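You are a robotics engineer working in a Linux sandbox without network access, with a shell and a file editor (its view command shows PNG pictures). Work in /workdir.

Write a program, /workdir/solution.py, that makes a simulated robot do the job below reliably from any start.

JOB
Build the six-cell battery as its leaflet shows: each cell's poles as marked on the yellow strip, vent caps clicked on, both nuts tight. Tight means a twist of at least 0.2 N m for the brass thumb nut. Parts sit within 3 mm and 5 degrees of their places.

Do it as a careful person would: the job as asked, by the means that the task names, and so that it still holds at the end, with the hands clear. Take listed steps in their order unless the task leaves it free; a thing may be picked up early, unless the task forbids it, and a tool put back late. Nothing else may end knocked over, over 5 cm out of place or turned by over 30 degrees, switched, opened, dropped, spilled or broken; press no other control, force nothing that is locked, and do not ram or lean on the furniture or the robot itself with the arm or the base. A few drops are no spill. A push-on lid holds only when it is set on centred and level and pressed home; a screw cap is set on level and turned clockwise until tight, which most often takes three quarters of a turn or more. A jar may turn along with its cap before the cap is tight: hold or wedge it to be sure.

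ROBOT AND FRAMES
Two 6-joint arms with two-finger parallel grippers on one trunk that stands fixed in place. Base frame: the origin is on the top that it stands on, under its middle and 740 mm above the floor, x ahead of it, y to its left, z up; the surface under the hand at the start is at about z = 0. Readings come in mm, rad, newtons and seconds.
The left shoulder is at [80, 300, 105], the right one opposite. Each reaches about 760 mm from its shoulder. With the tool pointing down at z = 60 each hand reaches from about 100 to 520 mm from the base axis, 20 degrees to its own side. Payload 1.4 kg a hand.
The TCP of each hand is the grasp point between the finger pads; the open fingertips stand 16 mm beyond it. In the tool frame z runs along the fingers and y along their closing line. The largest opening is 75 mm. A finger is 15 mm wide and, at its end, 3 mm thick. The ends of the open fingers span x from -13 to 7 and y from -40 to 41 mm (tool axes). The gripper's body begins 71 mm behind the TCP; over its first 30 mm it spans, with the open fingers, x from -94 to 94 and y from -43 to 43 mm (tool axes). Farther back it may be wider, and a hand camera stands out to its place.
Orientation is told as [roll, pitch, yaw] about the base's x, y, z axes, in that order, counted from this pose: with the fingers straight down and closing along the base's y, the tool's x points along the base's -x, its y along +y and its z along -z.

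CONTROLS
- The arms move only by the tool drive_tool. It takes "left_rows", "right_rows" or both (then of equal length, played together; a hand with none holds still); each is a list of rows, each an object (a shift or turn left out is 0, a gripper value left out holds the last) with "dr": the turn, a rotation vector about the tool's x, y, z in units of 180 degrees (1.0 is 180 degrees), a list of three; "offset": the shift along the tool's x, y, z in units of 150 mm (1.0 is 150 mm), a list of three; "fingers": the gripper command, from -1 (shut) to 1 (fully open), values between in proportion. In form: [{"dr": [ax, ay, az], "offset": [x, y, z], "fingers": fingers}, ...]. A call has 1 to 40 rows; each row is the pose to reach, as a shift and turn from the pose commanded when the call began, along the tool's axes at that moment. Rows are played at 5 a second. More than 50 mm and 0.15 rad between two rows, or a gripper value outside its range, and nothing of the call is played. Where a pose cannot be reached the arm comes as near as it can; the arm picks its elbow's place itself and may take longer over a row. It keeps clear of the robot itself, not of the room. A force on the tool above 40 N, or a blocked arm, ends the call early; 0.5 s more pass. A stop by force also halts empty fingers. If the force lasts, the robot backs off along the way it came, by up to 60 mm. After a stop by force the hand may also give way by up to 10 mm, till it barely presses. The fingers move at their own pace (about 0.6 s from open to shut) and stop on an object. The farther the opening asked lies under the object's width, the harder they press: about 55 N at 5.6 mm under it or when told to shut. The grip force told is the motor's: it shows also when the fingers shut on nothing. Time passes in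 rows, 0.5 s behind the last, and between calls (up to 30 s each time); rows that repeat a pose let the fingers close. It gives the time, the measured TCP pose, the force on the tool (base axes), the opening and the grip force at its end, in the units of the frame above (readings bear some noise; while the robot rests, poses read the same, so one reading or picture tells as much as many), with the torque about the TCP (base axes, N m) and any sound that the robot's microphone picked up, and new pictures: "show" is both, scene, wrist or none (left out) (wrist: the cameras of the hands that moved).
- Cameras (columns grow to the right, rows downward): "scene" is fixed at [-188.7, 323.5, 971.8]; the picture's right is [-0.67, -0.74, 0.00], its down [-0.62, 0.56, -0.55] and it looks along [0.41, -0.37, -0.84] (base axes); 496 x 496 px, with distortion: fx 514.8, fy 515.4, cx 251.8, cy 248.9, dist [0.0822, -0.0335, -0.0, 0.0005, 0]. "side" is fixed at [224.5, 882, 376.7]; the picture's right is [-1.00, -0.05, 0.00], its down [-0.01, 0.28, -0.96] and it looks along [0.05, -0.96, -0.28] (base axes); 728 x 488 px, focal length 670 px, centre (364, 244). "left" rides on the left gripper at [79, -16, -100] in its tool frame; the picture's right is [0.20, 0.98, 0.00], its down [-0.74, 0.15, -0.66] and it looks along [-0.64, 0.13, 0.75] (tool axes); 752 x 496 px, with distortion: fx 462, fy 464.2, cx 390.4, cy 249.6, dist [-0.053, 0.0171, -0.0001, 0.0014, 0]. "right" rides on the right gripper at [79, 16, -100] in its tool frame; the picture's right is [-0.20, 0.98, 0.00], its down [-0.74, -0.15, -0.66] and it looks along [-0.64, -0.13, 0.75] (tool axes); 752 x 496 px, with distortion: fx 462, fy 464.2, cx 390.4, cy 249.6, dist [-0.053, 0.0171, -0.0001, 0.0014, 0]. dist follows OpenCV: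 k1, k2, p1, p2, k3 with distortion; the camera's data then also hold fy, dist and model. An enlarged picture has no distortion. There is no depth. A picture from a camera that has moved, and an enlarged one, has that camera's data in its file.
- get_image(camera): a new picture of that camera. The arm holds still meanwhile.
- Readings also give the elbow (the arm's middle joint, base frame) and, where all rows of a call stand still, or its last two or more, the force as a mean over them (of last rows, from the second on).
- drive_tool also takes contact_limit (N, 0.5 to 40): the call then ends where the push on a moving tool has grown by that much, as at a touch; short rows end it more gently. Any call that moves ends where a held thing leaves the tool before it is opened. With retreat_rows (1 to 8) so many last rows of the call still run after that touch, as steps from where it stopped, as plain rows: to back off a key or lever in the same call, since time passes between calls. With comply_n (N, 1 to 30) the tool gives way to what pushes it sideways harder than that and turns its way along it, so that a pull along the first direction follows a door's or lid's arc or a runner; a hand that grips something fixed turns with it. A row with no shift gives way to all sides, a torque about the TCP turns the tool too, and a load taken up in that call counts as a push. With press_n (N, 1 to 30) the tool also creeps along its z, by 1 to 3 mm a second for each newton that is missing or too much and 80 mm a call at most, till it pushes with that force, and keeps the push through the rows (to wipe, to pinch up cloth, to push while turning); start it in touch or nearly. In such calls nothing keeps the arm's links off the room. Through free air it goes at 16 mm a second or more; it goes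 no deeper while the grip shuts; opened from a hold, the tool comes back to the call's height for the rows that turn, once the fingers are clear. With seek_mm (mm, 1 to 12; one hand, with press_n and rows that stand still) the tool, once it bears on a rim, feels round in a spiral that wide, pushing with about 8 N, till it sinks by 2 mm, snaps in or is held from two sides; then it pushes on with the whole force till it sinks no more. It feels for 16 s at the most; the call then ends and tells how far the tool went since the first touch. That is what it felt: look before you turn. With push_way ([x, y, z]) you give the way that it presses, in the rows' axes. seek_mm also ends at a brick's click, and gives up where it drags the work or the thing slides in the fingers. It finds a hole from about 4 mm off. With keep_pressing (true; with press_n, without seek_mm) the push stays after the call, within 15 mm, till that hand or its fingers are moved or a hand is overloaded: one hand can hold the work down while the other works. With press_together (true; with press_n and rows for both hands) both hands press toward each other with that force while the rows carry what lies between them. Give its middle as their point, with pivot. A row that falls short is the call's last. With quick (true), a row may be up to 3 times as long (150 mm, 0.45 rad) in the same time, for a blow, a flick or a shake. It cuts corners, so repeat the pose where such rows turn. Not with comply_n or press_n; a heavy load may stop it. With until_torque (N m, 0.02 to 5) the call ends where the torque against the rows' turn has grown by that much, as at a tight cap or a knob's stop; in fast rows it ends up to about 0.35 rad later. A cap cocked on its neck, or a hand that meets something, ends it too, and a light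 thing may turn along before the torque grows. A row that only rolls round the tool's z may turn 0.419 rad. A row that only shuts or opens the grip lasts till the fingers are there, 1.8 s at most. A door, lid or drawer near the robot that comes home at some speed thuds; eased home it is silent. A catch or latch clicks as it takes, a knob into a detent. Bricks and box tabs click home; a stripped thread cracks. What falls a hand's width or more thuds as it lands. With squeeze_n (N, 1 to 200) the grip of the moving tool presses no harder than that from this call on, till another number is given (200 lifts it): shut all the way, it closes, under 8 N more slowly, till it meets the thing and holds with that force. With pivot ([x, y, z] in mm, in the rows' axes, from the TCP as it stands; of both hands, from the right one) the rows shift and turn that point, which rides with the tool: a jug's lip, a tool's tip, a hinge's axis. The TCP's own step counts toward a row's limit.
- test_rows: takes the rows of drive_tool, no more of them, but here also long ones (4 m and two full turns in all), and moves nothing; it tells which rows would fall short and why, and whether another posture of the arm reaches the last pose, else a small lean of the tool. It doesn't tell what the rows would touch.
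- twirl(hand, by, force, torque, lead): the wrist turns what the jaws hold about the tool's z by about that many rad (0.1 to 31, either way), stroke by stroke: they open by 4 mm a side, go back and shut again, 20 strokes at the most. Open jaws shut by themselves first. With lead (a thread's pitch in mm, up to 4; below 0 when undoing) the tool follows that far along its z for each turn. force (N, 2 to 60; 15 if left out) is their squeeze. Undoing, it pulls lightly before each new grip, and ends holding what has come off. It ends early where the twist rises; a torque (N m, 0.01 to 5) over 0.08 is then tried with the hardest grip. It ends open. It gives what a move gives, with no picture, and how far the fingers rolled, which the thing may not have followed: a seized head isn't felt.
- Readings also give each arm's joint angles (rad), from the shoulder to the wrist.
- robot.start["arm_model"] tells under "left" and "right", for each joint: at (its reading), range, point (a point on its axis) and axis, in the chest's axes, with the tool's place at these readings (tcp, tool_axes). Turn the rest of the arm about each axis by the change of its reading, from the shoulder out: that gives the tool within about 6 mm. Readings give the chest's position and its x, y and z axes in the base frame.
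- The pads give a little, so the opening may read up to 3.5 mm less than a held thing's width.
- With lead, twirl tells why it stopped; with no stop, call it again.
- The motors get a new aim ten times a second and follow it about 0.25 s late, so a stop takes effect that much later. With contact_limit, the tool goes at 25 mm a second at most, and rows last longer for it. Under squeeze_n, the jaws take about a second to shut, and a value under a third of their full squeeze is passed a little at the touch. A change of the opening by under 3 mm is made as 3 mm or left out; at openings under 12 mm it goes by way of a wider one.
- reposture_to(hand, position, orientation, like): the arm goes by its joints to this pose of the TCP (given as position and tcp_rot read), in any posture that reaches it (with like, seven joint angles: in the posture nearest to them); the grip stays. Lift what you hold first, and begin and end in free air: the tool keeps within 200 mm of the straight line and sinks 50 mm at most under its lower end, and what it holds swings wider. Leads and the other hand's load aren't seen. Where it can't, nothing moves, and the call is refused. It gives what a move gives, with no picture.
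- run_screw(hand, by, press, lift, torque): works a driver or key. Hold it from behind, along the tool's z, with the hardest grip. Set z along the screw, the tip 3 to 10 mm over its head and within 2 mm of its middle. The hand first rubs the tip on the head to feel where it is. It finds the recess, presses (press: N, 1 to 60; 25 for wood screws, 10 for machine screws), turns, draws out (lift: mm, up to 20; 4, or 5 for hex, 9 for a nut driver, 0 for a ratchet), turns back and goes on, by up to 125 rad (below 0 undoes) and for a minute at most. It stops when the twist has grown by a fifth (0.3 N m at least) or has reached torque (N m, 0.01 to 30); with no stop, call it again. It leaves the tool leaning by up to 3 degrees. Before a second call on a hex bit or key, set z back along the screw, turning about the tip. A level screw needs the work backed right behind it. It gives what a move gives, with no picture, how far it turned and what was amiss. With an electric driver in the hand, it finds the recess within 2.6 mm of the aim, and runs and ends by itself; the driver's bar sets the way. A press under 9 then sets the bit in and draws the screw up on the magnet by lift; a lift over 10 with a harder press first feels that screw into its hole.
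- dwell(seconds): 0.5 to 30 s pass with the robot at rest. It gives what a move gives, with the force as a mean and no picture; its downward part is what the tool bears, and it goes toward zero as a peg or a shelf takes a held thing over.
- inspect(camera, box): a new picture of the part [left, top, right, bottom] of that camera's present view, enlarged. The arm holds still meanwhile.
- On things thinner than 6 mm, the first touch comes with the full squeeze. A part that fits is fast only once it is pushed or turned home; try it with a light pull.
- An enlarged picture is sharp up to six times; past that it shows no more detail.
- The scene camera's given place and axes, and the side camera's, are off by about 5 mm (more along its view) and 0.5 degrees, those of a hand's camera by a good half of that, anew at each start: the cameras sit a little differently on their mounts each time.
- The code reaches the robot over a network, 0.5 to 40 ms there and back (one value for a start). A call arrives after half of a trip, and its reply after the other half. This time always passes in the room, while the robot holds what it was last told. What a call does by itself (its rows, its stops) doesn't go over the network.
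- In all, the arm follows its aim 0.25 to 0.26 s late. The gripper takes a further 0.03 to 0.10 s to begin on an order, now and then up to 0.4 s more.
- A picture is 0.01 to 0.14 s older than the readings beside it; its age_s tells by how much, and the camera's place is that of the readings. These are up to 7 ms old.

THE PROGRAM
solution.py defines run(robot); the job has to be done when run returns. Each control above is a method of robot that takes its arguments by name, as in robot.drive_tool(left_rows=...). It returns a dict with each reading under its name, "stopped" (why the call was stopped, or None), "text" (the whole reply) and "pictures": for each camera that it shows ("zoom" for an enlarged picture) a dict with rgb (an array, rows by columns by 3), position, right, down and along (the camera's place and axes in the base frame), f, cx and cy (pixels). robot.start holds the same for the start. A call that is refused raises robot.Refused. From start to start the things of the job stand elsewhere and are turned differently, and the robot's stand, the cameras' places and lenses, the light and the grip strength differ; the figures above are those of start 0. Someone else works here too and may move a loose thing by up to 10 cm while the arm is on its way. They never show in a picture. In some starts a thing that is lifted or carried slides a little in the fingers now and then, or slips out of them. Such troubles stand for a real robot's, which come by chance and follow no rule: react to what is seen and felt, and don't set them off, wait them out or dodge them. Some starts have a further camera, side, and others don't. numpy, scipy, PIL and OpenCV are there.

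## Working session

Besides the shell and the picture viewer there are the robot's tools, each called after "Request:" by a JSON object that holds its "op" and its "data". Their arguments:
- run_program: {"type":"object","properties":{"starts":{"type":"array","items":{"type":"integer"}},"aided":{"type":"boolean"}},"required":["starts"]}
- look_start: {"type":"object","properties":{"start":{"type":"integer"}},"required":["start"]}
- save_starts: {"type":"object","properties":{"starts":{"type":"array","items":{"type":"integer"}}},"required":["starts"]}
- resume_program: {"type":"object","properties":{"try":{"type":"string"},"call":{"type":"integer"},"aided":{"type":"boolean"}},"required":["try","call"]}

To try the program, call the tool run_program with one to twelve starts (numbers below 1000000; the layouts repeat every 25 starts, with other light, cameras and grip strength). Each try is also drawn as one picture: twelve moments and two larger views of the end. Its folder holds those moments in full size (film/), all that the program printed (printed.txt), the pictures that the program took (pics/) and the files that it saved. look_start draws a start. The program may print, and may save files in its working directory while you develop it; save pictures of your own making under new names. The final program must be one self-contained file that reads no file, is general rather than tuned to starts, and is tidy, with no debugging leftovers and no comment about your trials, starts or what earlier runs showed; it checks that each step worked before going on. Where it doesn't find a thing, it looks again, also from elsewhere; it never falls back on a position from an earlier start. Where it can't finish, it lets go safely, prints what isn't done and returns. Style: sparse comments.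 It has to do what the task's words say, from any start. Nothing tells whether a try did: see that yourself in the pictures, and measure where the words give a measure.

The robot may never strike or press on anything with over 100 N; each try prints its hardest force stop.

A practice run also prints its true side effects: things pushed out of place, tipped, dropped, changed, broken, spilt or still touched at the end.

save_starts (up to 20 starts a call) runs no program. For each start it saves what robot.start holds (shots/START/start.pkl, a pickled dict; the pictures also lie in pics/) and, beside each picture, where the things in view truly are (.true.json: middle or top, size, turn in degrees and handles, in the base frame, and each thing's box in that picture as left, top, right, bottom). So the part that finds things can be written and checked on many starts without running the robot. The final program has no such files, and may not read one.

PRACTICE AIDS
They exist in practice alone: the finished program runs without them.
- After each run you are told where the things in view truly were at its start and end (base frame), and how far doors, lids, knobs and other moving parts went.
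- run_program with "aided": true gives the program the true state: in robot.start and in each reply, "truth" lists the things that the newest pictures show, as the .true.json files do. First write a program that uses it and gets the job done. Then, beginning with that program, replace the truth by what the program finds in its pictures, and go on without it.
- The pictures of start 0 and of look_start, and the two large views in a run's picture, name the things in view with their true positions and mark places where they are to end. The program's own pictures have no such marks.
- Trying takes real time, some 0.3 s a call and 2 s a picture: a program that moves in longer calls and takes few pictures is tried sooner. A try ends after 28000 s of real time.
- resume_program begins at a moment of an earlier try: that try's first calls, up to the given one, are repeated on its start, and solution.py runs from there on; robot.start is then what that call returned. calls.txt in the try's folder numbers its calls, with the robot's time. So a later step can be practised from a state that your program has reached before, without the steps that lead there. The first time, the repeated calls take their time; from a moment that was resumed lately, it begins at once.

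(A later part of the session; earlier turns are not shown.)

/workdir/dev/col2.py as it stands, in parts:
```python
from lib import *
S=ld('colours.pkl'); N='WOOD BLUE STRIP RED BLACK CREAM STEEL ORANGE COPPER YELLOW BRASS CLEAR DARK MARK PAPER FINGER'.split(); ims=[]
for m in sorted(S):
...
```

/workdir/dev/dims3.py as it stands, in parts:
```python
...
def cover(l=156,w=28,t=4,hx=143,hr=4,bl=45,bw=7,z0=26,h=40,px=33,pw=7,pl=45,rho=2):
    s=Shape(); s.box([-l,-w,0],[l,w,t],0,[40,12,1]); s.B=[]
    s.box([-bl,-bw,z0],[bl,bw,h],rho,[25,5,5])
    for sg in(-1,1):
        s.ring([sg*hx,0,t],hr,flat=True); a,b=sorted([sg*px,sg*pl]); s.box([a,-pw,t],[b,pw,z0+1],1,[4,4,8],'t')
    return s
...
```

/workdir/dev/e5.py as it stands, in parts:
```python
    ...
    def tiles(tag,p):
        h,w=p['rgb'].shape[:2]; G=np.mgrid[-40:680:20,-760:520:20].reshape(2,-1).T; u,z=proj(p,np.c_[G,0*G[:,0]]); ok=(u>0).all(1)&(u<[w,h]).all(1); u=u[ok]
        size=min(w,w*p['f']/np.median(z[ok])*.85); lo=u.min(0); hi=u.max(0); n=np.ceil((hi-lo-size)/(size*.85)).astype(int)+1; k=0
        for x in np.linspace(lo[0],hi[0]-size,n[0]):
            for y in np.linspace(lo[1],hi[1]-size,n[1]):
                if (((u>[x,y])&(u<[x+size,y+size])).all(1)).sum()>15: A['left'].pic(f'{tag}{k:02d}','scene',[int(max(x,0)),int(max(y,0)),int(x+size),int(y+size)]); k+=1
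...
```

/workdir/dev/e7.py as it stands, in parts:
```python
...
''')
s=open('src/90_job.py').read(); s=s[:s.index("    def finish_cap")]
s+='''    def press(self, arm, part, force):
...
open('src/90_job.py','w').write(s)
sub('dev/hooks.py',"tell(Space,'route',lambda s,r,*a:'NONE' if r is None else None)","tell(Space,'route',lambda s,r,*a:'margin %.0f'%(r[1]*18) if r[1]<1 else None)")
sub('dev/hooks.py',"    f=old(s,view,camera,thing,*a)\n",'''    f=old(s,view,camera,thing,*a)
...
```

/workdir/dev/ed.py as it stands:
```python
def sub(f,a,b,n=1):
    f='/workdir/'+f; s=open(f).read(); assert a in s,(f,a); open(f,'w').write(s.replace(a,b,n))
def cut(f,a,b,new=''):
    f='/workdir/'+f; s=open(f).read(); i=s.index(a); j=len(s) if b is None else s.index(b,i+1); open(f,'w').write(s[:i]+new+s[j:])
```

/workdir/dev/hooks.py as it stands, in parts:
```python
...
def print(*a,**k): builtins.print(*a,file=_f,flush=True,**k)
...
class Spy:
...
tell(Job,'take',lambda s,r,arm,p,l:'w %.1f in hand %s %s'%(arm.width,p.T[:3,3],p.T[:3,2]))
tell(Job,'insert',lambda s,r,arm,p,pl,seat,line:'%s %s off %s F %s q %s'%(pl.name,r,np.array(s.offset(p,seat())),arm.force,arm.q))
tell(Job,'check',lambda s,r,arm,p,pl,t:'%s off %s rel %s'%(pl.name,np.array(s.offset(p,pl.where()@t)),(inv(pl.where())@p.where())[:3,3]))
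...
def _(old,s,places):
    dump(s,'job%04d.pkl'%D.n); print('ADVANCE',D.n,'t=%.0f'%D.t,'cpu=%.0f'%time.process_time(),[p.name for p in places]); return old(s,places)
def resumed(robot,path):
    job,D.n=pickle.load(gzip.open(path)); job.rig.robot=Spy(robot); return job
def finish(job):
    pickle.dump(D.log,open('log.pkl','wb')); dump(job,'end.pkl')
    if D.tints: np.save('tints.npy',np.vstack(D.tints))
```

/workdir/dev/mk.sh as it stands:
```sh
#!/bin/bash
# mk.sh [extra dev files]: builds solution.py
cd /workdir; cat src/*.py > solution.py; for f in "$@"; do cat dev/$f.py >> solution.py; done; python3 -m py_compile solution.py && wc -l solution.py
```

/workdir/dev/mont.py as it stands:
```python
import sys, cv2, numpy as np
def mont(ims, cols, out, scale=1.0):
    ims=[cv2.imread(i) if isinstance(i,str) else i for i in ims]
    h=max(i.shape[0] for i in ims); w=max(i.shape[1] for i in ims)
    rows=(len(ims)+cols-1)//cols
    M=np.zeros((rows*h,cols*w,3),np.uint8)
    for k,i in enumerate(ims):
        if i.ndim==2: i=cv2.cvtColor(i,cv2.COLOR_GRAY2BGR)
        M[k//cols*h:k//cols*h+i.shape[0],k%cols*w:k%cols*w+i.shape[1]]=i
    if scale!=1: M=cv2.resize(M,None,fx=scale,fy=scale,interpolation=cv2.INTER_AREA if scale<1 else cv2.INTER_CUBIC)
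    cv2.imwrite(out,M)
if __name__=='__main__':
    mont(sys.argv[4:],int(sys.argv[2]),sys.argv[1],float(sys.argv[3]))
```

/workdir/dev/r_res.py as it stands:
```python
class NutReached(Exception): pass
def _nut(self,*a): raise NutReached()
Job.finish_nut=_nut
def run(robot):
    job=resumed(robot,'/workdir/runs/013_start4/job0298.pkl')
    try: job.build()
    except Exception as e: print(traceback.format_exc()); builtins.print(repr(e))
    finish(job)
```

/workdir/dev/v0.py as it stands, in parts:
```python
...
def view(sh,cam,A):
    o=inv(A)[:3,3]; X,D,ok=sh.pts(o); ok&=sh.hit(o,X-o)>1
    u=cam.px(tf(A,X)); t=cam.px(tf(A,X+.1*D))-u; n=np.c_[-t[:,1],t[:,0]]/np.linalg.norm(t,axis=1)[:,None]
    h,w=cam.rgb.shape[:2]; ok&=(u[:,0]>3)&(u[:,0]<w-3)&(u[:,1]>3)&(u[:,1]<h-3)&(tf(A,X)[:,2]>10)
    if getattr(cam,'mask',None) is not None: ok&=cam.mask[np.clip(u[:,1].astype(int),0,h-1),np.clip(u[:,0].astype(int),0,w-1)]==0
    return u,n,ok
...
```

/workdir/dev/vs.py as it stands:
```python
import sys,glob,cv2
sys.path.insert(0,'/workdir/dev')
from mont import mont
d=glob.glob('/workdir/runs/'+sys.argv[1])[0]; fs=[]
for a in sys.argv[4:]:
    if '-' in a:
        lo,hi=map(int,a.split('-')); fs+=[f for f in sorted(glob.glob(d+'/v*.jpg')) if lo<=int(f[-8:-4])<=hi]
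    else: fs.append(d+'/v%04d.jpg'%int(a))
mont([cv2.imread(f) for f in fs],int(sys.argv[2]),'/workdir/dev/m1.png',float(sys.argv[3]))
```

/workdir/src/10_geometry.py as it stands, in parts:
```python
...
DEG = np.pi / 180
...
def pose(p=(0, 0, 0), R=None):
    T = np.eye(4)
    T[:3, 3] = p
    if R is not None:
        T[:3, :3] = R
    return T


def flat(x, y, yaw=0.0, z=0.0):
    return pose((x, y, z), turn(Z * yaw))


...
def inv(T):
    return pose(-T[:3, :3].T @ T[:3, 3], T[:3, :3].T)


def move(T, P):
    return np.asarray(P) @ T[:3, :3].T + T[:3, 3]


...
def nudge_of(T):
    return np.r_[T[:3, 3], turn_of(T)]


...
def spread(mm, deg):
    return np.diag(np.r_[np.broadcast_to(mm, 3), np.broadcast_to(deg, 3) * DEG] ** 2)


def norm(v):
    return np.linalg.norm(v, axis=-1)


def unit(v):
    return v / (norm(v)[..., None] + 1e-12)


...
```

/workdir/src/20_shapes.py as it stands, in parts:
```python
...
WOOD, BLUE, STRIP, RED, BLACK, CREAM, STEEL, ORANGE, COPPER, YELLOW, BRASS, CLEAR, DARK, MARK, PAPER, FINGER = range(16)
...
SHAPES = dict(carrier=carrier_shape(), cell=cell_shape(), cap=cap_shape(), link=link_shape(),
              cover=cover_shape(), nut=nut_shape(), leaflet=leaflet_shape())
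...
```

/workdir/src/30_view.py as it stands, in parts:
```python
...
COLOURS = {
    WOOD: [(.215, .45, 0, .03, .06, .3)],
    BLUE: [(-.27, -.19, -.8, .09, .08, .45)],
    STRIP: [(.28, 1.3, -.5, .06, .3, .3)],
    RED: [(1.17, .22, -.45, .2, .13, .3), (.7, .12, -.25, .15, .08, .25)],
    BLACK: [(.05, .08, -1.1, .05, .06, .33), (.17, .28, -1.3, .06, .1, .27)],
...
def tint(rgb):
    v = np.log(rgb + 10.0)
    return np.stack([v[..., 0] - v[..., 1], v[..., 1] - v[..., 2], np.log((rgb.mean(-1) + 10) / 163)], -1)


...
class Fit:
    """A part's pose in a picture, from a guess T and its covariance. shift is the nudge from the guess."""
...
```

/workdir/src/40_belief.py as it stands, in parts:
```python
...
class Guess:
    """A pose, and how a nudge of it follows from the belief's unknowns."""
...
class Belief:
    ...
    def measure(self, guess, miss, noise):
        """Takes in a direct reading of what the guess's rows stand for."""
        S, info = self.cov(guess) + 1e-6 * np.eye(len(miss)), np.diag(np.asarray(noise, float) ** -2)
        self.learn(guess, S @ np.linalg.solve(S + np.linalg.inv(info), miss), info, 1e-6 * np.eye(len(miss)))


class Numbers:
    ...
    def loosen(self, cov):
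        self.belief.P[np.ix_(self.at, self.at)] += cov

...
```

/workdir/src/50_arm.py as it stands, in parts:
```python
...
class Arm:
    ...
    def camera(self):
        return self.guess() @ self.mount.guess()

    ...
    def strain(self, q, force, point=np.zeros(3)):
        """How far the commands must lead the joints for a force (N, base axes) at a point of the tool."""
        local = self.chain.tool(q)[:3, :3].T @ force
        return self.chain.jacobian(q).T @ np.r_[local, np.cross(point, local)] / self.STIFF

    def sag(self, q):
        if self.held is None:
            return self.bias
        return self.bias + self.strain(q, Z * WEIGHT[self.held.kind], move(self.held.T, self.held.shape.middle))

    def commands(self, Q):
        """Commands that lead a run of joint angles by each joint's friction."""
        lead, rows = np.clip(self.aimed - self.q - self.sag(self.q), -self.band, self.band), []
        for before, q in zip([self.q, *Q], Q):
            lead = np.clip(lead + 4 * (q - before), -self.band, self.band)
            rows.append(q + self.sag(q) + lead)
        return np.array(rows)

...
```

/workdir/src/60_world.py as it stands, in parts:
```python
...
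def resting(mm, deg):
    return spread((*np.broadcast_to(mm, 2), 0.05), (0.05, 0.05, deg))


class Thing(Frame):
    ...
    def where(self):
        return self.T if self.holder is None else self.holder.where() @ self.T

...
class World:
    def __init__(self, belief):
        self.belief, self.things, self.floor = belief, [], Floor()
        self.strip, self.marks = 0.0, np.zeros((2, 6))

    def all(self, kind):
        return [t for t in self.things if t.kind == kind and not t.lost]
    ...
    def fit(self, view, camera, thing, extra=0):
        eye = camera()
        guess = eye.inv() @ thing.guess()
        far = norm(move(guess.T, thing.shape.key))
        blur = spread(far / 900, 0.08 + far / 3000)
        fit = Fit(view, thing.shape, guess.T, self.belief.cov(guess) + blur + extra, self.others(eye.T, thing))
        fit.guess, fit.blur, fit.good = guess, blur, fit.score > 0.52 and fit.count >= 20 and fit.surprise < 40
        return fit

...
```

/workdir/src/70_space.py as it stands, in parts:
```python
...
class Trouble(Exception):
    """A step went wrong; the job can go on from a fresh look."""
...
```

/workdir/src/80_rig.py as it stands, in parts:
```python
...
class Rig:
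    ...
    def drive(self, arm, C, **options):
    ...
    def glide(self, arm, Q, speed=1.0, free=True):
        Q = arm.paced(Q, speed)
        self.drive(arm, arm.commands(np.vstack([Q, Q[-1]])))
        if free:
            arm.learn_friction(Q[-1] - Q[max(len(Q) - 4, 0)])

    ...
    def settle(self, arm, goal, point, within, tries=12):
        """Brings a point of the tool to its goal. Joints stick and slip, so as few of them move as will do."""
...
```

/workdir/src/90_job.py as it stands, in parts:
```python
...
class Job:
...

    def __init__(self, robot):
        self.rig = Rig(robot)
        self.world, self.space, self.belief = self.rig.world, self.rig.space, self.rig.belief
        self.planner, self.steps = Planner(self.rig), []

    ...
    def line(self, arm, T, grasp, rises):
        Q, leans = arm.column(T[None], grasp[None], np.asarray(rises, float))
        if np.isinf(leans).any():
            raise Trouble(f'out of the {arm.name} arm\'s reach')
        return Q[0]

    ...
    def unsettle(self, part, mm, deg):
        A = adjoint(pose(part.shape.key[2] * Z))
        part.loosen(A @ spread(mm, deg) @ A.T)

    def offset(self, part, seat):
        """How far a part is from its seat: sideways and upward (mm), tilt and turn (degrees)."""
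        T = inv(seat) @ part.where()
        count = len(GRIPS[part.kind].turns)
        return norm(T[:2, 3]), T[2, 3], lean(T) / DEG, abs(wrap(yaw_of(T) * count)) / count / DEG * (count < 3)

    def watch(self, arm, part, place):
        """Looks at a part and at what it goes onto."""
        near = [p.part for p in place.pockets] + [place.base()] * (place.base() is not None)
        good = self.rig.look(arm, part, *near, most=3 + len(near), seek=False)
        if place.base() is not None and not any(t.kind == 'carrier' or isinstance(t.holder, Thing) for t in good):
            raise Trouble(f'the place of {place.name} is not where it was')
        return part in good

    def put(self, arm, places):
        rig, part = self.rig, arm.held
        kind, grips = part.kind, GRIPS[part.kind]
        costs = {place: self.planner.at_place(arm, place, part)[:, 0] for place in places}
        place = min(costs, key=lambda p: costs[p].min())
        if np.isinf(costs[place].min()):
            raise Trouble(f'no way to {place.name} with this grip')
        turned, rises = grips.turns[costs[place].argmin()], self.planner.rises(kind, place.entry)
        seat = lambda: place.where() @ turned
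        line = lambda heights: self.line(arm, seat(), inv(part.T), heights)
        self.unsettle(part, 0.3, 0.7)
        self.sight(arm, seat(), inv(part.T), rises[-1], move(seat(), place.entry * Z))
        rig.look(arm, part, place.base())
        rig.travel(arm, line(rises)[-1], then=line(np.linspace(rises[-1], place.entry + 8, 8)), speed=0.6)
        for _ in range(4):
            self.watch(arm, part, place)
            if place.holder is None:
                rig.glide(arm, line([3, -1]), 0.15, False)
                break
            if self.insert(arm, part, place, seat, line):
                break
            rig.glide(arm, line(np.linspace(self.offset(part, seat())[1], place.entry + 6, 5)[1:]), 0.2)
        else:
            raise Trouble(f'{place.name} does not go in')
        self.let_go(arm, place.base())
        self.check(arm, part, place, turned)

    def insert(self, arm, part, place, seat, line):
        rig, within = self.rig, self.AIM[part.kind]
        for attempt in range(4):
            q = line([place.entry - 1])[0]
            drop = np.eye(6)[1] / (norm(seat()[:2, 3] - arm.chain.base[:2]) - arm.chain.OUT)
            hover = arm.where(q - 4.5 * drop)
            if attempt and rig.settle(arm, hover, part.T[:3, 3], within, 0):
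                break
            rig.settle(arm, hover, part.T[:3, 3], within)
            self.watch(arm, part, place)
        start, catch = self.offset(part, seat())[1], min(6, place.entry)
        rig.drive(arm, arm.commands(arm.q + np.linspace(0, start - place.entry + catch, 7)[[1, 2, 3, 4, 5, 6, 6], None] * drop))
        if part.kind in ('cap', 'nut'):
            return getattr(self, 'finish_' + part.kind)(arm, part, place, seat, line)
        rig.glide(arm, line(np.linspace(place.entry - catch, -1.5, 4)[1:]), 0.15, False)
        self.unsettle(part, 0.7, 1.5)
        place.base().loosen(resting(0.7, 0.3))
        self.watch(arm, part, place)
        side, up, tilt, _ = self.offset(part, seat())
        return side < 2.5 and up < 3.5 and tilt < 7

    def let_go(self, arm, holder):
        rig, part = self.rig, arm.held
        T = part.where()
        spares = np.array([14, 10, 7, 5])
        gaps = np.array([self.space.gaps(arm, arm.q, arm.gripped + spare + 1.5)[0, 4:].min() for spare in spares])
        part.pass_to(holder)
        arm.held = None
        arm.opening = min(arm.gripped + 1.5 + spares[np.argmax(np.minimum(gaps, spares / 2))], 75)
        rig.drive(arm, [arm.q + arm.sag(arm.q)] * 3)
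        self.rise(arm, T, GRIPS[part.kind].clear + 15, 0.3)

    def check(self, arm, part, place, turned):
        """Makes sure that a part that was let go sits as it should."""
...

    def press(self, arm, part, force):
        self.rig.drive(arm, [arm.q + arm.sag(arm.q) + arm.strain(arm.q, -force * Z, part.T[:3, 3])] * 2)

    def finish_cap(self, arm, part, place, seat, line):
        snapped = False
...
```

```bash
cd /workdir && cat runs/014_start4/log.txt | grep -v "^  File\|^    " | cut -c1-200; python3 dev/vs.py 014_start4 4 0.5 325-391
```

```text
ADVANCE 298 t=0 cpu=1 ['vent cap 1', 'vent cap 2', 'vent cap 4', 'vent cap 6']
  choose 298-298 1.7s cost 2.8 right cap at [ 251. -159.] -> ['vent cap 1', 'vent cap 2', 'vent cap 4', 'vent cap 6']
   look 300 W car=73 cov!0 cel=71 cel=72 cel!49 cel=64 cap=73
   look 302 W car=74 cov!0 cel!92 cap=65
   settle 302 0 [ 0.5  0.4 -0.  -0.  -0.   0.1] -> [ 0.5  0.4 -0.  -0.  -0.   0.1] True
   settle 303 0 [ 0.   0.  -0.2  0.1 -0.   0. ] -> [ 0.   0.  -0.2  0.1 -0.   0. ] True
  hold 304-304 0.0s w 14.5 q [ 0.82 -0.26  2.49  0.54 -0.37 -0.67]
   look 306 W car=73 cov!0 cap!52
  take 298-306 1.3s w 14.5 in hand [ 5.59 -0.01 19.56] [-0.47 -0.   -0.88]
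   look 308 W car=67 cov=80 cel=77 cel=85 cel=82 cel=78 cap!47 nut!24 nut!23
   look 310 W car=63 cov=61 cel=58 cap!43
   settle 310 2 [ 1.3 -2.3 -6.8 -0.1 -0.5  0.1] -> [ 0.1  0.1  0.2  1.7 -0.3 -2.3] True
   look 313 W car=62 cov=79 cel=58 cap!32
   settle 313 0 [ 0.4 -0.2  0.4  1.7 -0.3 -2.4] -> [ 0.4 -0.2  0.4  1.7 -0.3 -2.4] True
   SOUND 318 heard: snap
  insert 310-319 0.3s vent cap 1 True off [1.24 0.65 2.27 0.  ] F [-0.2 -0.7  0.1] q [ 0.86  0.3   1.51  0.86 -0.16 -0.14]
   look 322 W car=69 cov=87 cel=62 cap=56
  check 321-323 0.3s vent cap 1 off [0.37 0.2  0.56 0.  ] rel [0.02 0.37 0.2 ]
ADVANCE 323 t=480 cpu=6 ['vent cap 2', 'vent cap 4', 'vent cap 6']
  choose 323-323 1.2s cost 2.9 right cap at [ 254. -348.] -> ['vent cap 2', 'vent cap 4', 'vent cap 6']
   look 325 W lin=79 lin=78 cap=72 cap=91 cap=85
   look 327 W lin=83 cap=76 cap=85 cap=86
   settle 327 0 [ 0.4 -0.1  1.3  0.1 -0.3 -0.1] -> [ 0.4 -0.1  1.3  0.1 -0.3 -0.1] True
   settle 328 0 [-0.   0.4  1.2  0.1 -0.2 -0. ] -> [-0.   0.4  1.2  0.1 -0.2 -0. ] True
  hold 329-329 0.0s w 14.2 q [-0.12 -0.34  2.52  0.73 -0.31 -0.81]
   look 331 W lin=78 cap=76 lin=75
  take 323-331 1.0s w 14.2 in hand [ 3.94 -0.06 18.4 ] [-0.34 -0.   -0.94]
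   look 333 W car=61 cov=81 cel=92 cel=73 cel=85 cel=72 cap=64
   look 335 W car=55 cov=85 cel=80 cap=58
   settle 335 2 [ 0.6 -1.3 -5.   0.2 -0.7 -0.2] -> [-0.2  0.3  0.3  1.1 -1.7 -1.8] True
   look 338 W car=55 cov=77 cel=77 cap=64
   settle 338 0 [-0.2  0.2  0.2  1.2 -1.4 -1.7] -> [-0.2  0.2  0.2  1.2 -1.4 -1.7] True
   SOUND 344 heard: snap
  insert 335-345 0.3s vent cap 6 True off [ 1.27 -0.37  2.62  0.  ] F [-0.2 -0.6  2.3] q [ 0.35  0.03  1.81  0.99 -0.13 -0.17]
   look 348 W car=56 cov=84 cel=81 cap=70
  check 347-349 0.3s vent cap 6 off [0.17 0.82 0.88 0.  ] rel [-0.06  0.16  0.82]
ADVANCE 349 t=514 cpu=9 ['vent cap 2', 'vent cap 4']
  choose 349-349 0.8s cost 2.9 right cap at [ 230. -310.] -> ['vent cap 2', 'vent cap 4']
   look 351 W lin=80 lin=80 cap=76 cap=88
   look 353 W cap=80 cap=86 lin=82 lin=73
   settle 353 0 [ 1.  -0.2  2.1  0.  -0.1 -0. ] -> [ 1.  -0.2  2.1  0.  -0.1 -0. ] True
   settle 354 0 [-0.  -0.5  0.5  0.  -0.2 -0.2] -> [-0.  -0.5  0.5  0.  -0.2 -0.2] True
  hold 355-355 0.0s w 14.8 q [ 0.1  -0.43  2.57  0.84 -0.34 -1.04]
   look 357 W lin=80 cap=77 cap=76
  take 349-357 1.1s w 14.8 in hand [ 3.65 -0.13 19.24] [-0.34  0.   -0.94]
   look 359 W car=71 cov=92 cel=77 cel=77 cel=79 cel=85 cap=64
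   look 361 W car=67 cov=85 cel=76 cap=55
   settle 361 2 [-0.1 -1.5 -3.1  0.4 -0.4  0.2] -> [-0.2 -0.1  0.7  1.2 -1.1 -1.1] True
   look 364 W car=63 cov=76 cel=75 cap=60
   settle 364 0 [-0.2 -0.6  0.5  1.1 -0.9 -1.2] -> [-0.2 -0.6  0.5  1.1 -0.9 -1.2] True
  insert 361-368 0.3s vent cap 4 False off [0.55 5.45 1.31 0.  ] F [-1.  -0.8 -0.9] q [ 0.59  0.14  1.66  1.03 -0.2  -0.43]
   look 370 W car=63 cov=84 cel=76 cap=61
   settle 370 0 [ 0.5 -0.3 -0.   0.2 -0.8  0. ] -> [ 0.5 -0.3 -0.   0.2 -0.8  0. ] True
   look 371 W car=64 cov=82 cel=75 cap=64
   settle 371 0 [ 0.4 -0.3  0.1  0.1 -0.7 -0. ] -> [ 0.4 -0.3  0.1  0.1 -0.7 -0. ] True
  insert 370-375 0.2s vent cap 4 False off [0.6  4.61 0.97 0.  ] F [0.5 0.5 0.9] q [ 0.59  0.15  1.65  1.05 -0.2  -0.45]
   look 377 W car=63 cov=86 cel=80 cap=54
   settle 377 1 [-0.1  0.9  1.   1.  -1.1  0.2] -> [ 0.1  0.2  0.5  0.5 -1.1  1.2] True
   look 379 W car=63 cov=86 cel=72 cap=61
   settle 379 0 [-0.   0.4  0.6  0.7 -0.9  1.2] -> [-0.   0.4  0.6  0.7 -0.9  1.2] True
  insert 377-383 0.2s vent cap 4 False off [0.92 4.93 1.13 0.  ] F [2.1 0.9 0.5] q [ 0.59  0.16  1.65  1.06 -0.2  -0.47]
   look 385 W car=63 cov=89 cel=75 cap=58
   settle 385 0 [ 0.2  0.1  0.9  0.5 -1.2  0. ] -> [ 0.2  0.1  0.9  0.5 -1.2  0. ] True
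   look 386 W car=63 cov=87 cel=79 cap=60
   settle 386 0 [ 0.2  0.3  1.   0.7 -1.3  0. ] -> [ 0.2  0.3  1.   0.7 -1.3  0. ] True
  insert 385-390 0.2s vent cap 4 False off [0.82 4.77 1.38 0.  ] F [ 1.8 -0.3  0.1] q [ 0.59  0.16  1.65  1.06 -0.2  -0.45]
Traceback (most recent call last):
sol.Trouble: vent cap 4 does not go in
```

View /workdir/dev/m1.png

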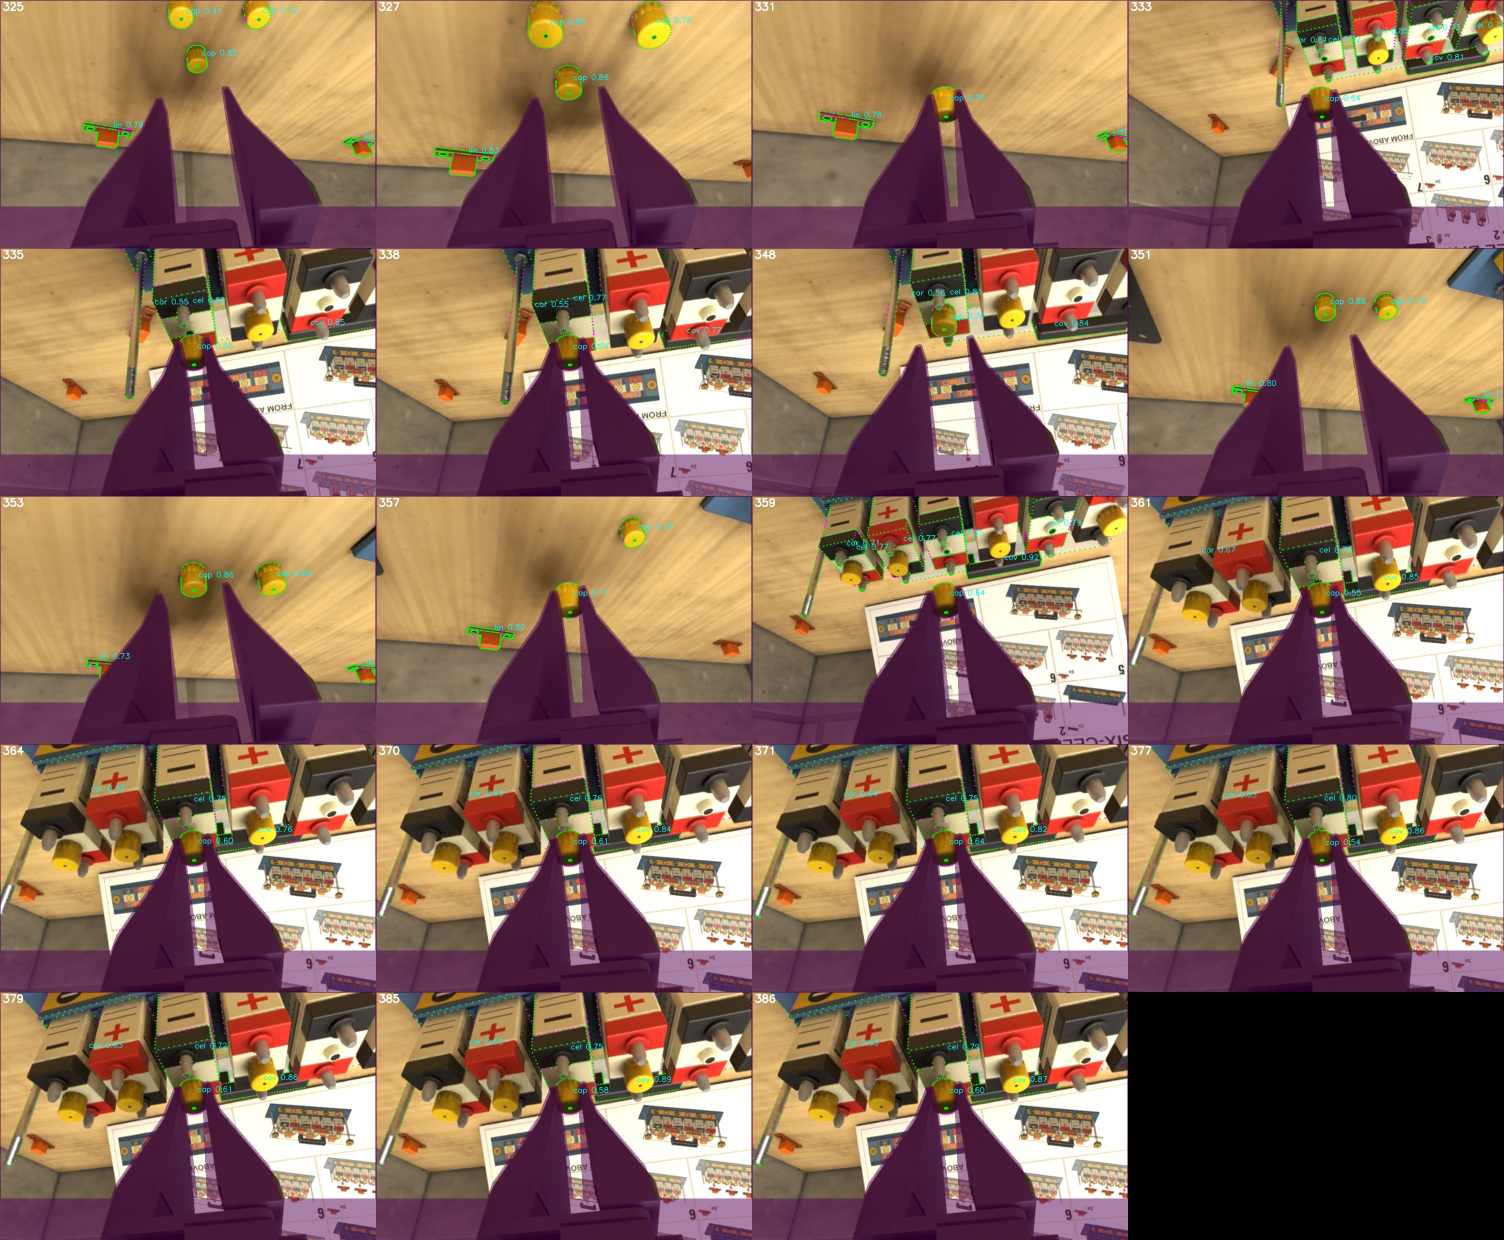

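```bash
cd /workdir && cat > dev/e8.py <<'E'
from ed import *
sub('src/60_world.py','''        self.strip, self.marks = 0.0, np.zeros((2, 6))
''','''        self.strip, self.marks = 0.0, np.zeros((2, 6))
        self.scales = {kind: Numbers(belief, np.eye(1) * (0.15 / shape.size) ** 2) for kind, shape in SHAPES.items()}
''')
cut('src/60_world.py',"        far = norm(move(guess.T, thing.shape.key))\n","        fit = Fit(view",'''        sight, scale = move(guess.T, thing.shape.key), self.scales[thing.kind]
        far, ray = norm(sight), np.r_[sight @ guess.T[:3, :3], 0, 0, 0]
        guess = Guess(pose(scale.value * sight) @ guess.T, guess.A + np.outer(ray, scale.A))
        blur = spread(far / 900, 0.08 + far / 3000) + np.outer(ray, ray) * (0.2 * far / view.focal[0] / thing.shape.size) ** 2
''')
cut('src/90_job.py',"        for _ in range(4):\n            self.watch(arm, part, place)","    def let_go",'''        self.watch(arm, part, place)
        if place.holder is None:
            rig.glide(arm, line([3, -1]), 0.15, False)
        else:
            ahead = unit((part.where() - arm.camera().T)[:3, 3] * (1, 1, 0))
            for along, across, twist in self.TRIES[kind == 'cover']:
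                shift = pose(along * ahead + across * np.cross(Z, ahead))
                if self.insert(arm, part, place, lambda: shift @ seat() @ flat(0, 0, twist * DEG)):
                    break
                rig.glide(arm, line(np.linspace(self.offset(part, seat())[1], place.entry + 6, 5)[1:]), 0.2)
                self.watch(arm, part, place)
            else:
                raise Trouble(f'{place.name} does not go in')
            self.seated(part, place, seat())
        self.let_go(arm, place.base())
        self.check(arm, part, place, turned)

    def insert(self, arm, part, place, seat):
        rig, within, entry = self.rig, self.AIM[part.kind], place.entry
        height = lambda: self.offset(part, seat())[1]
        drop = np.eye(6)[1] / (norm(seat()[:2, 3] - arm.chain.base[:2]) - arm.chain.OUT)
        for attempt in range(4):
            hover = arm.where(self.line(arm, seat(), inv(part.T), [entry - 1])[0] - 4.5 * drop)
            if attempt and rig.settle(arm, hover, part.T[:3, 3], within, 0):
                break
            rig.settle(arm, hover, part.T[:3, 3], within)
            self.watch(arm, part, place)
        rig.drive(arm, arm.commands(arm.q + np.linspace(0, height() - entry + 6, 7)[[1, 2, 3, 4, 5, 6, 6], None] * drop))
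        for force in (4, 7):
            if height() > entry - 3.5:
                self.press(arm, part, force)
        if part.kind == 'nut':
            return self.start_thread(arm, part, place, seat)
        if height() > entry - 3:
            return False
        if part.kind == 'cap':
            return self.snap(arm, part)
        rig.glide(arm, self.line(arm, seat(), inv(part.T), np.linspace(height(), -1.5, 4)[1:]), 0.15, False)
        self.unsettle(part, 0.7, 1.5)
        place.base().loosen(resting(0.7, 0.3))
        self.watch(arm, part, place)
        _, up, tilt, _ = self.offset(part, seat())
        return up < 3.5 and tilt < (2 if part.kind == 'cover' else 7)

    def press(self, arm, part, force):
        self.rig.drive(arm, [arm.q + arm.sag(arm.q) + arm.strain(arm.q, -force * Z, part.T[:3, 3])] * 2)

    def snap(self, arm, part):
        for force in range(8, 33, 4):
            self.press(arm, part, force)
            snapped = 'snap' in self.rig.heard
            if snapped:
                break
        self.press(arm, part, 0)
        return snapped

    def seated(self, part, place, seat):
        """A part that has gone home shows where it was in the hand, which betters the aim with the next one."""
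        base = place.base().guess()
        off = (base @ (inv(base.T) @ seat)).inv() @ part.guess()
        self.belief.measure(Guess(None, off.A[:2]), -nudge_of(off.T)[:2], [0.6, 0.6])

''')
cut('src/90_job.py',"    def press(self, arm, part, force):\n        self.rig.drive(arm, [arm.q + arm.sag(arm.q) + arm.strain(arm.q, -force * Z, part.T[:3, 3])] * 2)\n\n    def finish_cap",None,'')
sub('src/90_job.py','''    def __init__(self, robot):
''','''    # Where else to aim if it doesn't go in: mm along and across the line of sight, and degrees. For the rest, and for the cover.
    TRIES = ([(0, 0, 0), (1.5, 0, 0), (-1.5, 0, 0), (0, 1.2, 0), (0, -1.2, 0), (3, 0, 0), (-3, 0, 0)],
             [(0, 0, 0), (0, 0, 0), (0, 0, 0.7), (0, 0, -0.7), (2, 0, 0), (-2, 0, 0), (0, 2, 0), (0, -2, 0)])

    def __init__(self, robot):
''')
sub('dev/hooks.py',"lambda s,r,arm,p,pl,seat,line:'%s %s off %s F %s q %s'%(pl.name,r,np.array(s.offset(p,seat())),arm.force,arm.q))","lambda s,r,arm,p,pl,seat:'%s %s off %s rel %s F %s q %s'%(pl.name,r,np.array(s.offset(p,seat())),p.where()[:3,3]-seat()[:3,3],arm.force,arm.q))")
sub('dev/hooks.py',"[p.name for p in places]); return","[p.name for p in places],'scales',np.array([1000*v.value[0] for v in s.world.scales.values()]).round(1)); return")
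sub('dev/hooks.py',"job.rig.robot=Spy(robot); return job","job.rig.robot=Spy(robot)\n    if not hasattr(job.world,'scales'): job.world.scales=World(job.belief).scales\n    return job")
E
python3 dev/e8.py; sed -i 's/Job.finish_nut=/Job.start_thread=/' dev/r_res.py; dev/mk.sh hooks r_res
```

```text
2018 solution.py
```

Request:
{"op": "resume_program", "data": {"try": "013_start4", "call": 298, "aided": true}}

```text
start 4: the program ran to its end; ended at 590 s after 106 calls; force stops 0; side effects: none; picture: runs/015_start4/film.png
truly, at the start (base frame, mm): blue cell carrier middle [354.0, -104.0, 72.0], turned -88.0 degrees; wet cell middle [324.0, 335.0, 53.0], turned 72.0 degrees; wet cell middle [407.0, 152.0, 53.0], turned 16.0 degrees; wet cell middle [498.0, 184.0, 53.0], turned -38.0 degrees; wet cell middle [198.0, -3.0, 53.0], turned 17.0 degrees; wet cell middle [561.0, 268.0, 53.0], turned -20.0 degrees; wet cell middle [459.0, 268.0, 53.0], turned -78.0 degrees; cell link middle [448.0, -281.0, 12.0], turned -41.0 degrees; cell link middle [188.0, -490.0, 12.0], turned -7.0 degrees; cell link middle [576.0, -453.0, 12.0], turned -4.0 degrees; cell link middle [121.0, -41.0, 12.0], turned -160.0 degrees; cell link middle [140.0, -184.0, 12.0], turned -57.0 degrees; clear cover middle [467.0, -62.0, 20.0], turned -88.0 degrees; vent cap middle [528.0, -411.0, 8.0], turned 92.0 degrees; vent cap middle [231.0, -305.0, 8.0], turned 39.0 degrees; vent cap middle [484.0, -389.0, 8.0], turned -143.0 degrees
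truly, at the end (base frame, mm): blue cell carrier middle [354.0, -104.0, 72.0], turned -88.0 degrees; wet cell middle [352.0, -41.0, 61.0], turned 92.0 degrees; wet cell middle [350.0, 1.0, 61.0], turned -89.0 degrees; wet cell middle [357.0, -209.0, 61.0], turned 92.0 degrees; wet cell middle [355.0, -167.0, 61.0], turned -88.0 degrees; wet cell middle [354.0, -125.0, 61.0], turned 92.0 degrees; wet cell middle [353.0, -83.0, 61.0], turned -88.0 degrees; cell link middle [448.0, -281.0, 12.0], turned -41.0 degrees; cell link middle [188.0, -490.0, 12.0], turned -7.0 degrees; cell link middle [576.0, -453.0, 12.0], turned -4.0 degrees; cell link middle [121.0, -41.0, 12.0], turned -160.0 degrees; cell link middle [140.0, -184.0, 12.0], turned -57.0 degrees; clear cover middle [467.0, -62.0, 20.0], turned -88.0 degrees; vent cap middle [355.0, -167.0, 106.0], turned 151.0 degrees; vent cap middle [354.0, -125.0, 106.0], turned 103.0 degrees; vent cap middle [353.0, -83.0, 106.0], turned -80.0 degrees
Trouble('the link is not under the hand')
```

```bash
cd /workdir && cat runs/015_start4/log.txt | grep -v "^  File\|^    \|settle" | cut -c1-200; python3 dev/vs.py 015_start4 3 0.7 400-404
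```

```text
ADVANCE 298 t=0 cpu=1 ['vent cap 1', 'vent cap 2', 'vent cap 4', 'vent cap 6'] scales [0. 0. 0. 0. 0. 0. 0.]
  choose 298-298 1.9s cost 2.8 right cap at [ 251. -159.] -> ['vent cap 1', 'vent cap 2', 'vent cap 4', 'vent cap 6']
   look 300 W car=69 cov!0 cel=73 cel=70 cel!50 cel=71 cap=71
   look 302 W car=74 cov!0 cel=91 cap=63
  hold 304-304 0.0s w 14.5 q [ 0.82 -0.26  2.48  0.55 -0.37 -0.67]
   look 306 W car=69 cov!0 cap=54
  take 298-306 1.5s w 14.5 in hand [ 5.82  0.06 20.13] [-0.46 -0.   -0.89]
   look 308 W car=82 cov=67 cel=69 cel=89 cel=77 cel=75 cap!51
   look 310 W car=75 cov=85 cel=64 cap!45
   look 313 W car=68 cov=87 cel=62 cap!45
   SOUND 318 heard: snap
  insert 310-319 0.4s vent cap 1 True off [0.35 0.83 2.03 0.  ] rel [-0.32  0.11  0.83] F [1.1 0.1 0.6] q [ 0.9   0.4   1.36  1.06 -0.38 -0.71]
   look 322 W car=72 cov=86 cel=69 cap=60
  check 321-323 0.4s vent cap 1 off [0.12 0.7  0.45 0.  ] rel [ 0.06 -0.1   0.7 ]
ADVANCE 323 t=481 cpu=6 ['vent cap 2', 'vent cap 4', 'vent cap 6'] scales [-0.3  1.1  9.6  0.  -0.4  0.   0. ]
  choose 323-323 1.4s cost 2.9 right cap at [ 254. -348.] -> ['vent cap 2', 'vent cap 4', 'vent cap 6']
   look 325 W lin=78 lin=77 cap=73 cap=81 cap=89
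   look 327 W lin=81 cap=78 cap=86 cap=83
  hold 329-329 0.0s w 14.2 q [-0.12 -0.34  2.52  0.73 -0.3  -0.81]
   look 331 W lin=76 cap=74 lin=77
  take 323-331 1.2s w 14.2 in hand [ 5.15 -0.05 19.62] [-0.35  0.   -0.94]
   found link [ 445. -286.] 138 0.87 call 333
   forget link [ 446.29 -286.03   -0.01]
   look 333 W car=67 cov=84 cel=74 cel=89 cel=84 cel=72 cap=66 lin=78
   look 335 W car=56 cov=84 cel=82 cap=55
   look 339 W car=59 cov=70 cel=82 cap=56
   SOUND 344 heard: snap
  insert 335-345 0.3s vent cap 6 True off [1.06 0.46 3.12 0.  ] rel [-0.28  1.02  0.46] F [-0.4 -0.4  1.6] q [ 0.34  0.03  1.81  0.99 -0.1  -0.08]
   look 348 W car=63 cov=81 cel=87 cap=69
  check 347-349 0.3s vent cap 6 off [0.52 1.18 0.91 0.  ] rel [-0.24  0.46  1.18]
ADVANCE 349 t=515 cpu=11 ['vent cap 2', 'vent cap 4'] scales [-0.4  1.8 11.4  1.5  0.1  0.   0. ]
  choose 349-349 0.9s cost 2.9 right cap at [ 230. -310.] -> ['vent cap 2', 'vent cap 4']
   look 351 W lin=82 lin=81 cap=81 cap=91
   look 353 W cap=82 cap=85 lin=81 lin=76
  hold 355-355 0.0s w 14.8 q [ 0.11 -0.43  2.56  0.85 -0.34 -1.04]
   look 357 W lin=77 cap=72 cap=74
  take 349-357 1.1s w 14.8 in hand [ 4.36 -0.02 19.14] [-0.34 -0.   -0.94]
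   look 359 W car=71 cov=89 cel=76 cel=73 cel=77 cel=87 cap=67
   look 361 W car=71 cov=90 cel=80 cap=53
   look 363 W car=62 cov=79 cel=75 cap=57
   SOUND 370 heard: snap
  insert 361-371 0.2s vent cap 4 True off [0.61 0.26 2.06 0.  ] rel [-0.2   0.58  0.26] F [-1.8  0.1  1.1] q [ 0.59  0.16  1.66  1.03 -0.2  -0.41]
   look 374 W car=67 cov=92 cel=82 cap=65
  check 373-375 0.3s vent cap 4 off [0.24 0.84 0.48 0.  ] rel [-0.08  0.23  0.84]
ADVANCE 375 t=549 cpu=14 ['vent cap 2'] scales [-0.5  1.7 12.1  0.9  0.4  0.   0. ]
  choose 375-375 0.5s cost 3.0 right cap at [ 279. -296.] -> ['vent cap 2']
   look 377 W car=70 cel=55 lin=79 lin!41 lin=79 cap=87
   look 379 W car=68 lin=80 cap=91 lin=80
  hold 381-381 0.0s w 14.8 q [ 0.15 -0.21  2.42  0.78 -0.35 -1.08]
   look 383 W car=75 lin=69 cap=76
  take 375-383 1.4s w 14.8 in hand [ 4.45 -0.01 19.87] [-0.35 -0.   -0.94]
   look 385 W car=75 cov=94 cel=68 cel=76 cel=82 cel=84 cap=54
   look 387 W car=75 cov=90 cel=78 cap!47
   look 389 W car=65 cov=94 cel=79 cap!43
   SOUND 395 heard: snap
  insert 387-396 0.3s vent cap 2 True off [0.44 0.62 2.1  0.  ] rel [-0.44  0.03  0.62] F [-1.4 -1.6  0.4] q [ 0.79  0.36  1.41  1.11 -0.26 -0.61]
   look 399 W car=69 cov=93 cel=83 cap=59
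  check 398-400 0.3s vent cap 2 off [0.13 0.86 0.57 0.  ] rel [-0.13  0.03  0.86]
ADVANCE 400 t=581 cpu=17 ['link 1-2', 'link 3-4', 'link 5-6'] scales [-0.4  1.5 12.   0.8  0.5  0.   0. ]
  choose 400-400 0.6s cost 3.2 right link at [ 138. -189.] -> ['link 1-2', 'link 3-4', 'link 5-6']
   look 402 W car=55 lin=71 cel!72 lin=83 nut=79 nut=76
   look 404 W lin!50 lin=75 nut=56 nut=67
Traceback (most recent call last):
sol.Trouble: the link is not under the hand
```

View /workdir/dev/m1.png

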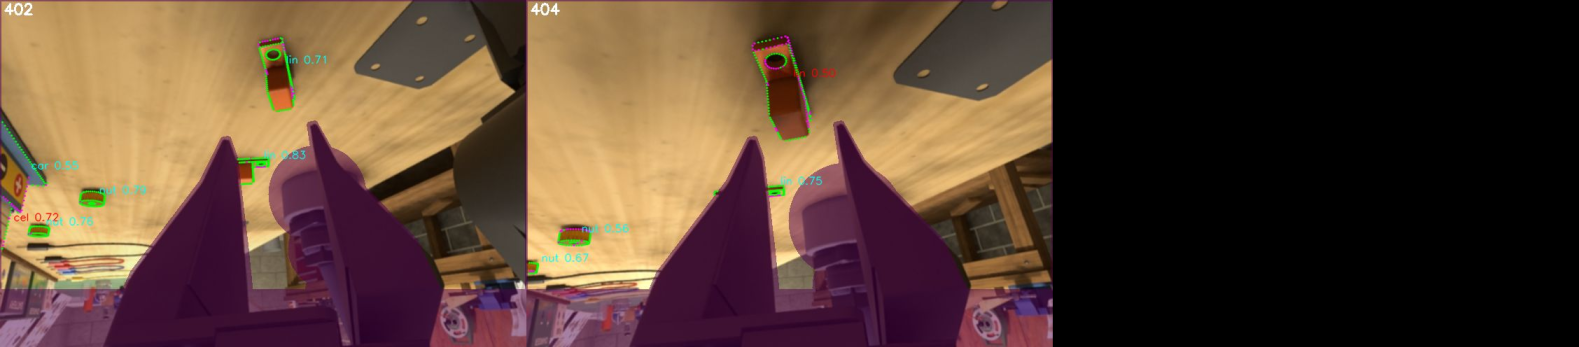

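```bash
cd /workdir && export OMP_NUM_THREADS=1; cat > dev/tints.py <<'E'
from lib import *
A=np.vstack([np.load(f) for a in sys.argv[1:] for f in glob.glob(f'/workdir/runs/{a}/tints.npy')]).astype(float)
names='WOOD BLUE STRIP RED BLACK CREAM STEEL ORANGE COPPER YELLOW BRASS CLEAR DARK'.split(); tiles=[]
rng=np.random.default_rng(0)
for s in (BLUE,RED,BLACK,CREAM,STEEL,ORANGE,COPPER,YELLOW,BRASS):
    t=A[A[:,0]==s,1:]; t=t[rng.permutation(len(t))[:4000]]; im=np.full((260,520,3),255,np.uint8)
    like=np.max([1/(1+((((t-b[:3])/b[3:])**2).sum(1)/7)**3) for b in np.array(COLOURS[s])],0) if len(t) else []
    for k,(lo,hi) in enumerate(((-.5,1.5),(-.5,2.5))):
        P=lambda a,b:(int(260*k+(a-lo)/(hi-lo)*255),int((0.7-b)/2.9*255))
        for g in np.arange(lo,hi+.01,.5): cv2.line(im,P(g,.7),P(g,-2.2),(225,225,225) if g else (120,120,120))
        for g in np.arange(-2,.6,.5): cv2.line(im,P(lo,g),P(hi,g),(225,225,225) if g else (120,120,120))
        for x,l in zip(t,like): cv2.circle(im,P(x[k],x[2]),0,(0,130,0) if l>.5 else (0,0,255),-1)
        for b in COLOURS[s]: cv2.ellipse(im,P(b[k],b[2]),(int(2.6*b[3+k]/(hi-lo)*255),int(2.6*b[5]/2.9*255)),0,0,360,(255,0,0))
    cv2.putText(im,'%s %d %.2f'%(names[s],len(t),np.mean(like) if len(t) else 0),(5,15),0,.5,(0,0,0)); tiles.append(im)
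mont(tiles,3,'/workdir/dev/m1.png',1)
E
python3 dev/tints.py 014* 015*; cat > dev/t15.py <<'E'
from lib import *
im=cv2.imread('runs/015_start4/v0404.jpg')[:,:,::-1].astype(float)
for p in [(350,62),(335,80),(365,105),(368,135),(380,175),(420,90),(68,338)]:
    print(p,im[p[1]-1:p[1]+2,p[0]-1:p[0]+2].mean((0,1)),tint(im[p[1]-1:p[1]+2,p[0]-1:p[0]+2].mean((0,1))))
E
python3 dev/t15.py
```

```text
(350, 62) [66.89 26.44  6.78] [ 0.75  0.78 -1.32]
(335, 80) [193.   103.89  47.22] [ 0.58  0.69 -0.27]
(365, 105) [77.67 20.89  3.89] [ 1.04  0.8  -1.31]
(368, 135) [77.67 27.67  3.33] [ 0.84  1.04 -1.26]
(380, 175) [128.    66.44  42.33] [ 0.59  0.38 -0.61]
(420, 90) [83.33 64.33 39.  ] [ 0.23  0.42 -0.81]
(68, 338) [134.    73.22  10.33] [ 0.55  1.41 -0.68]
```

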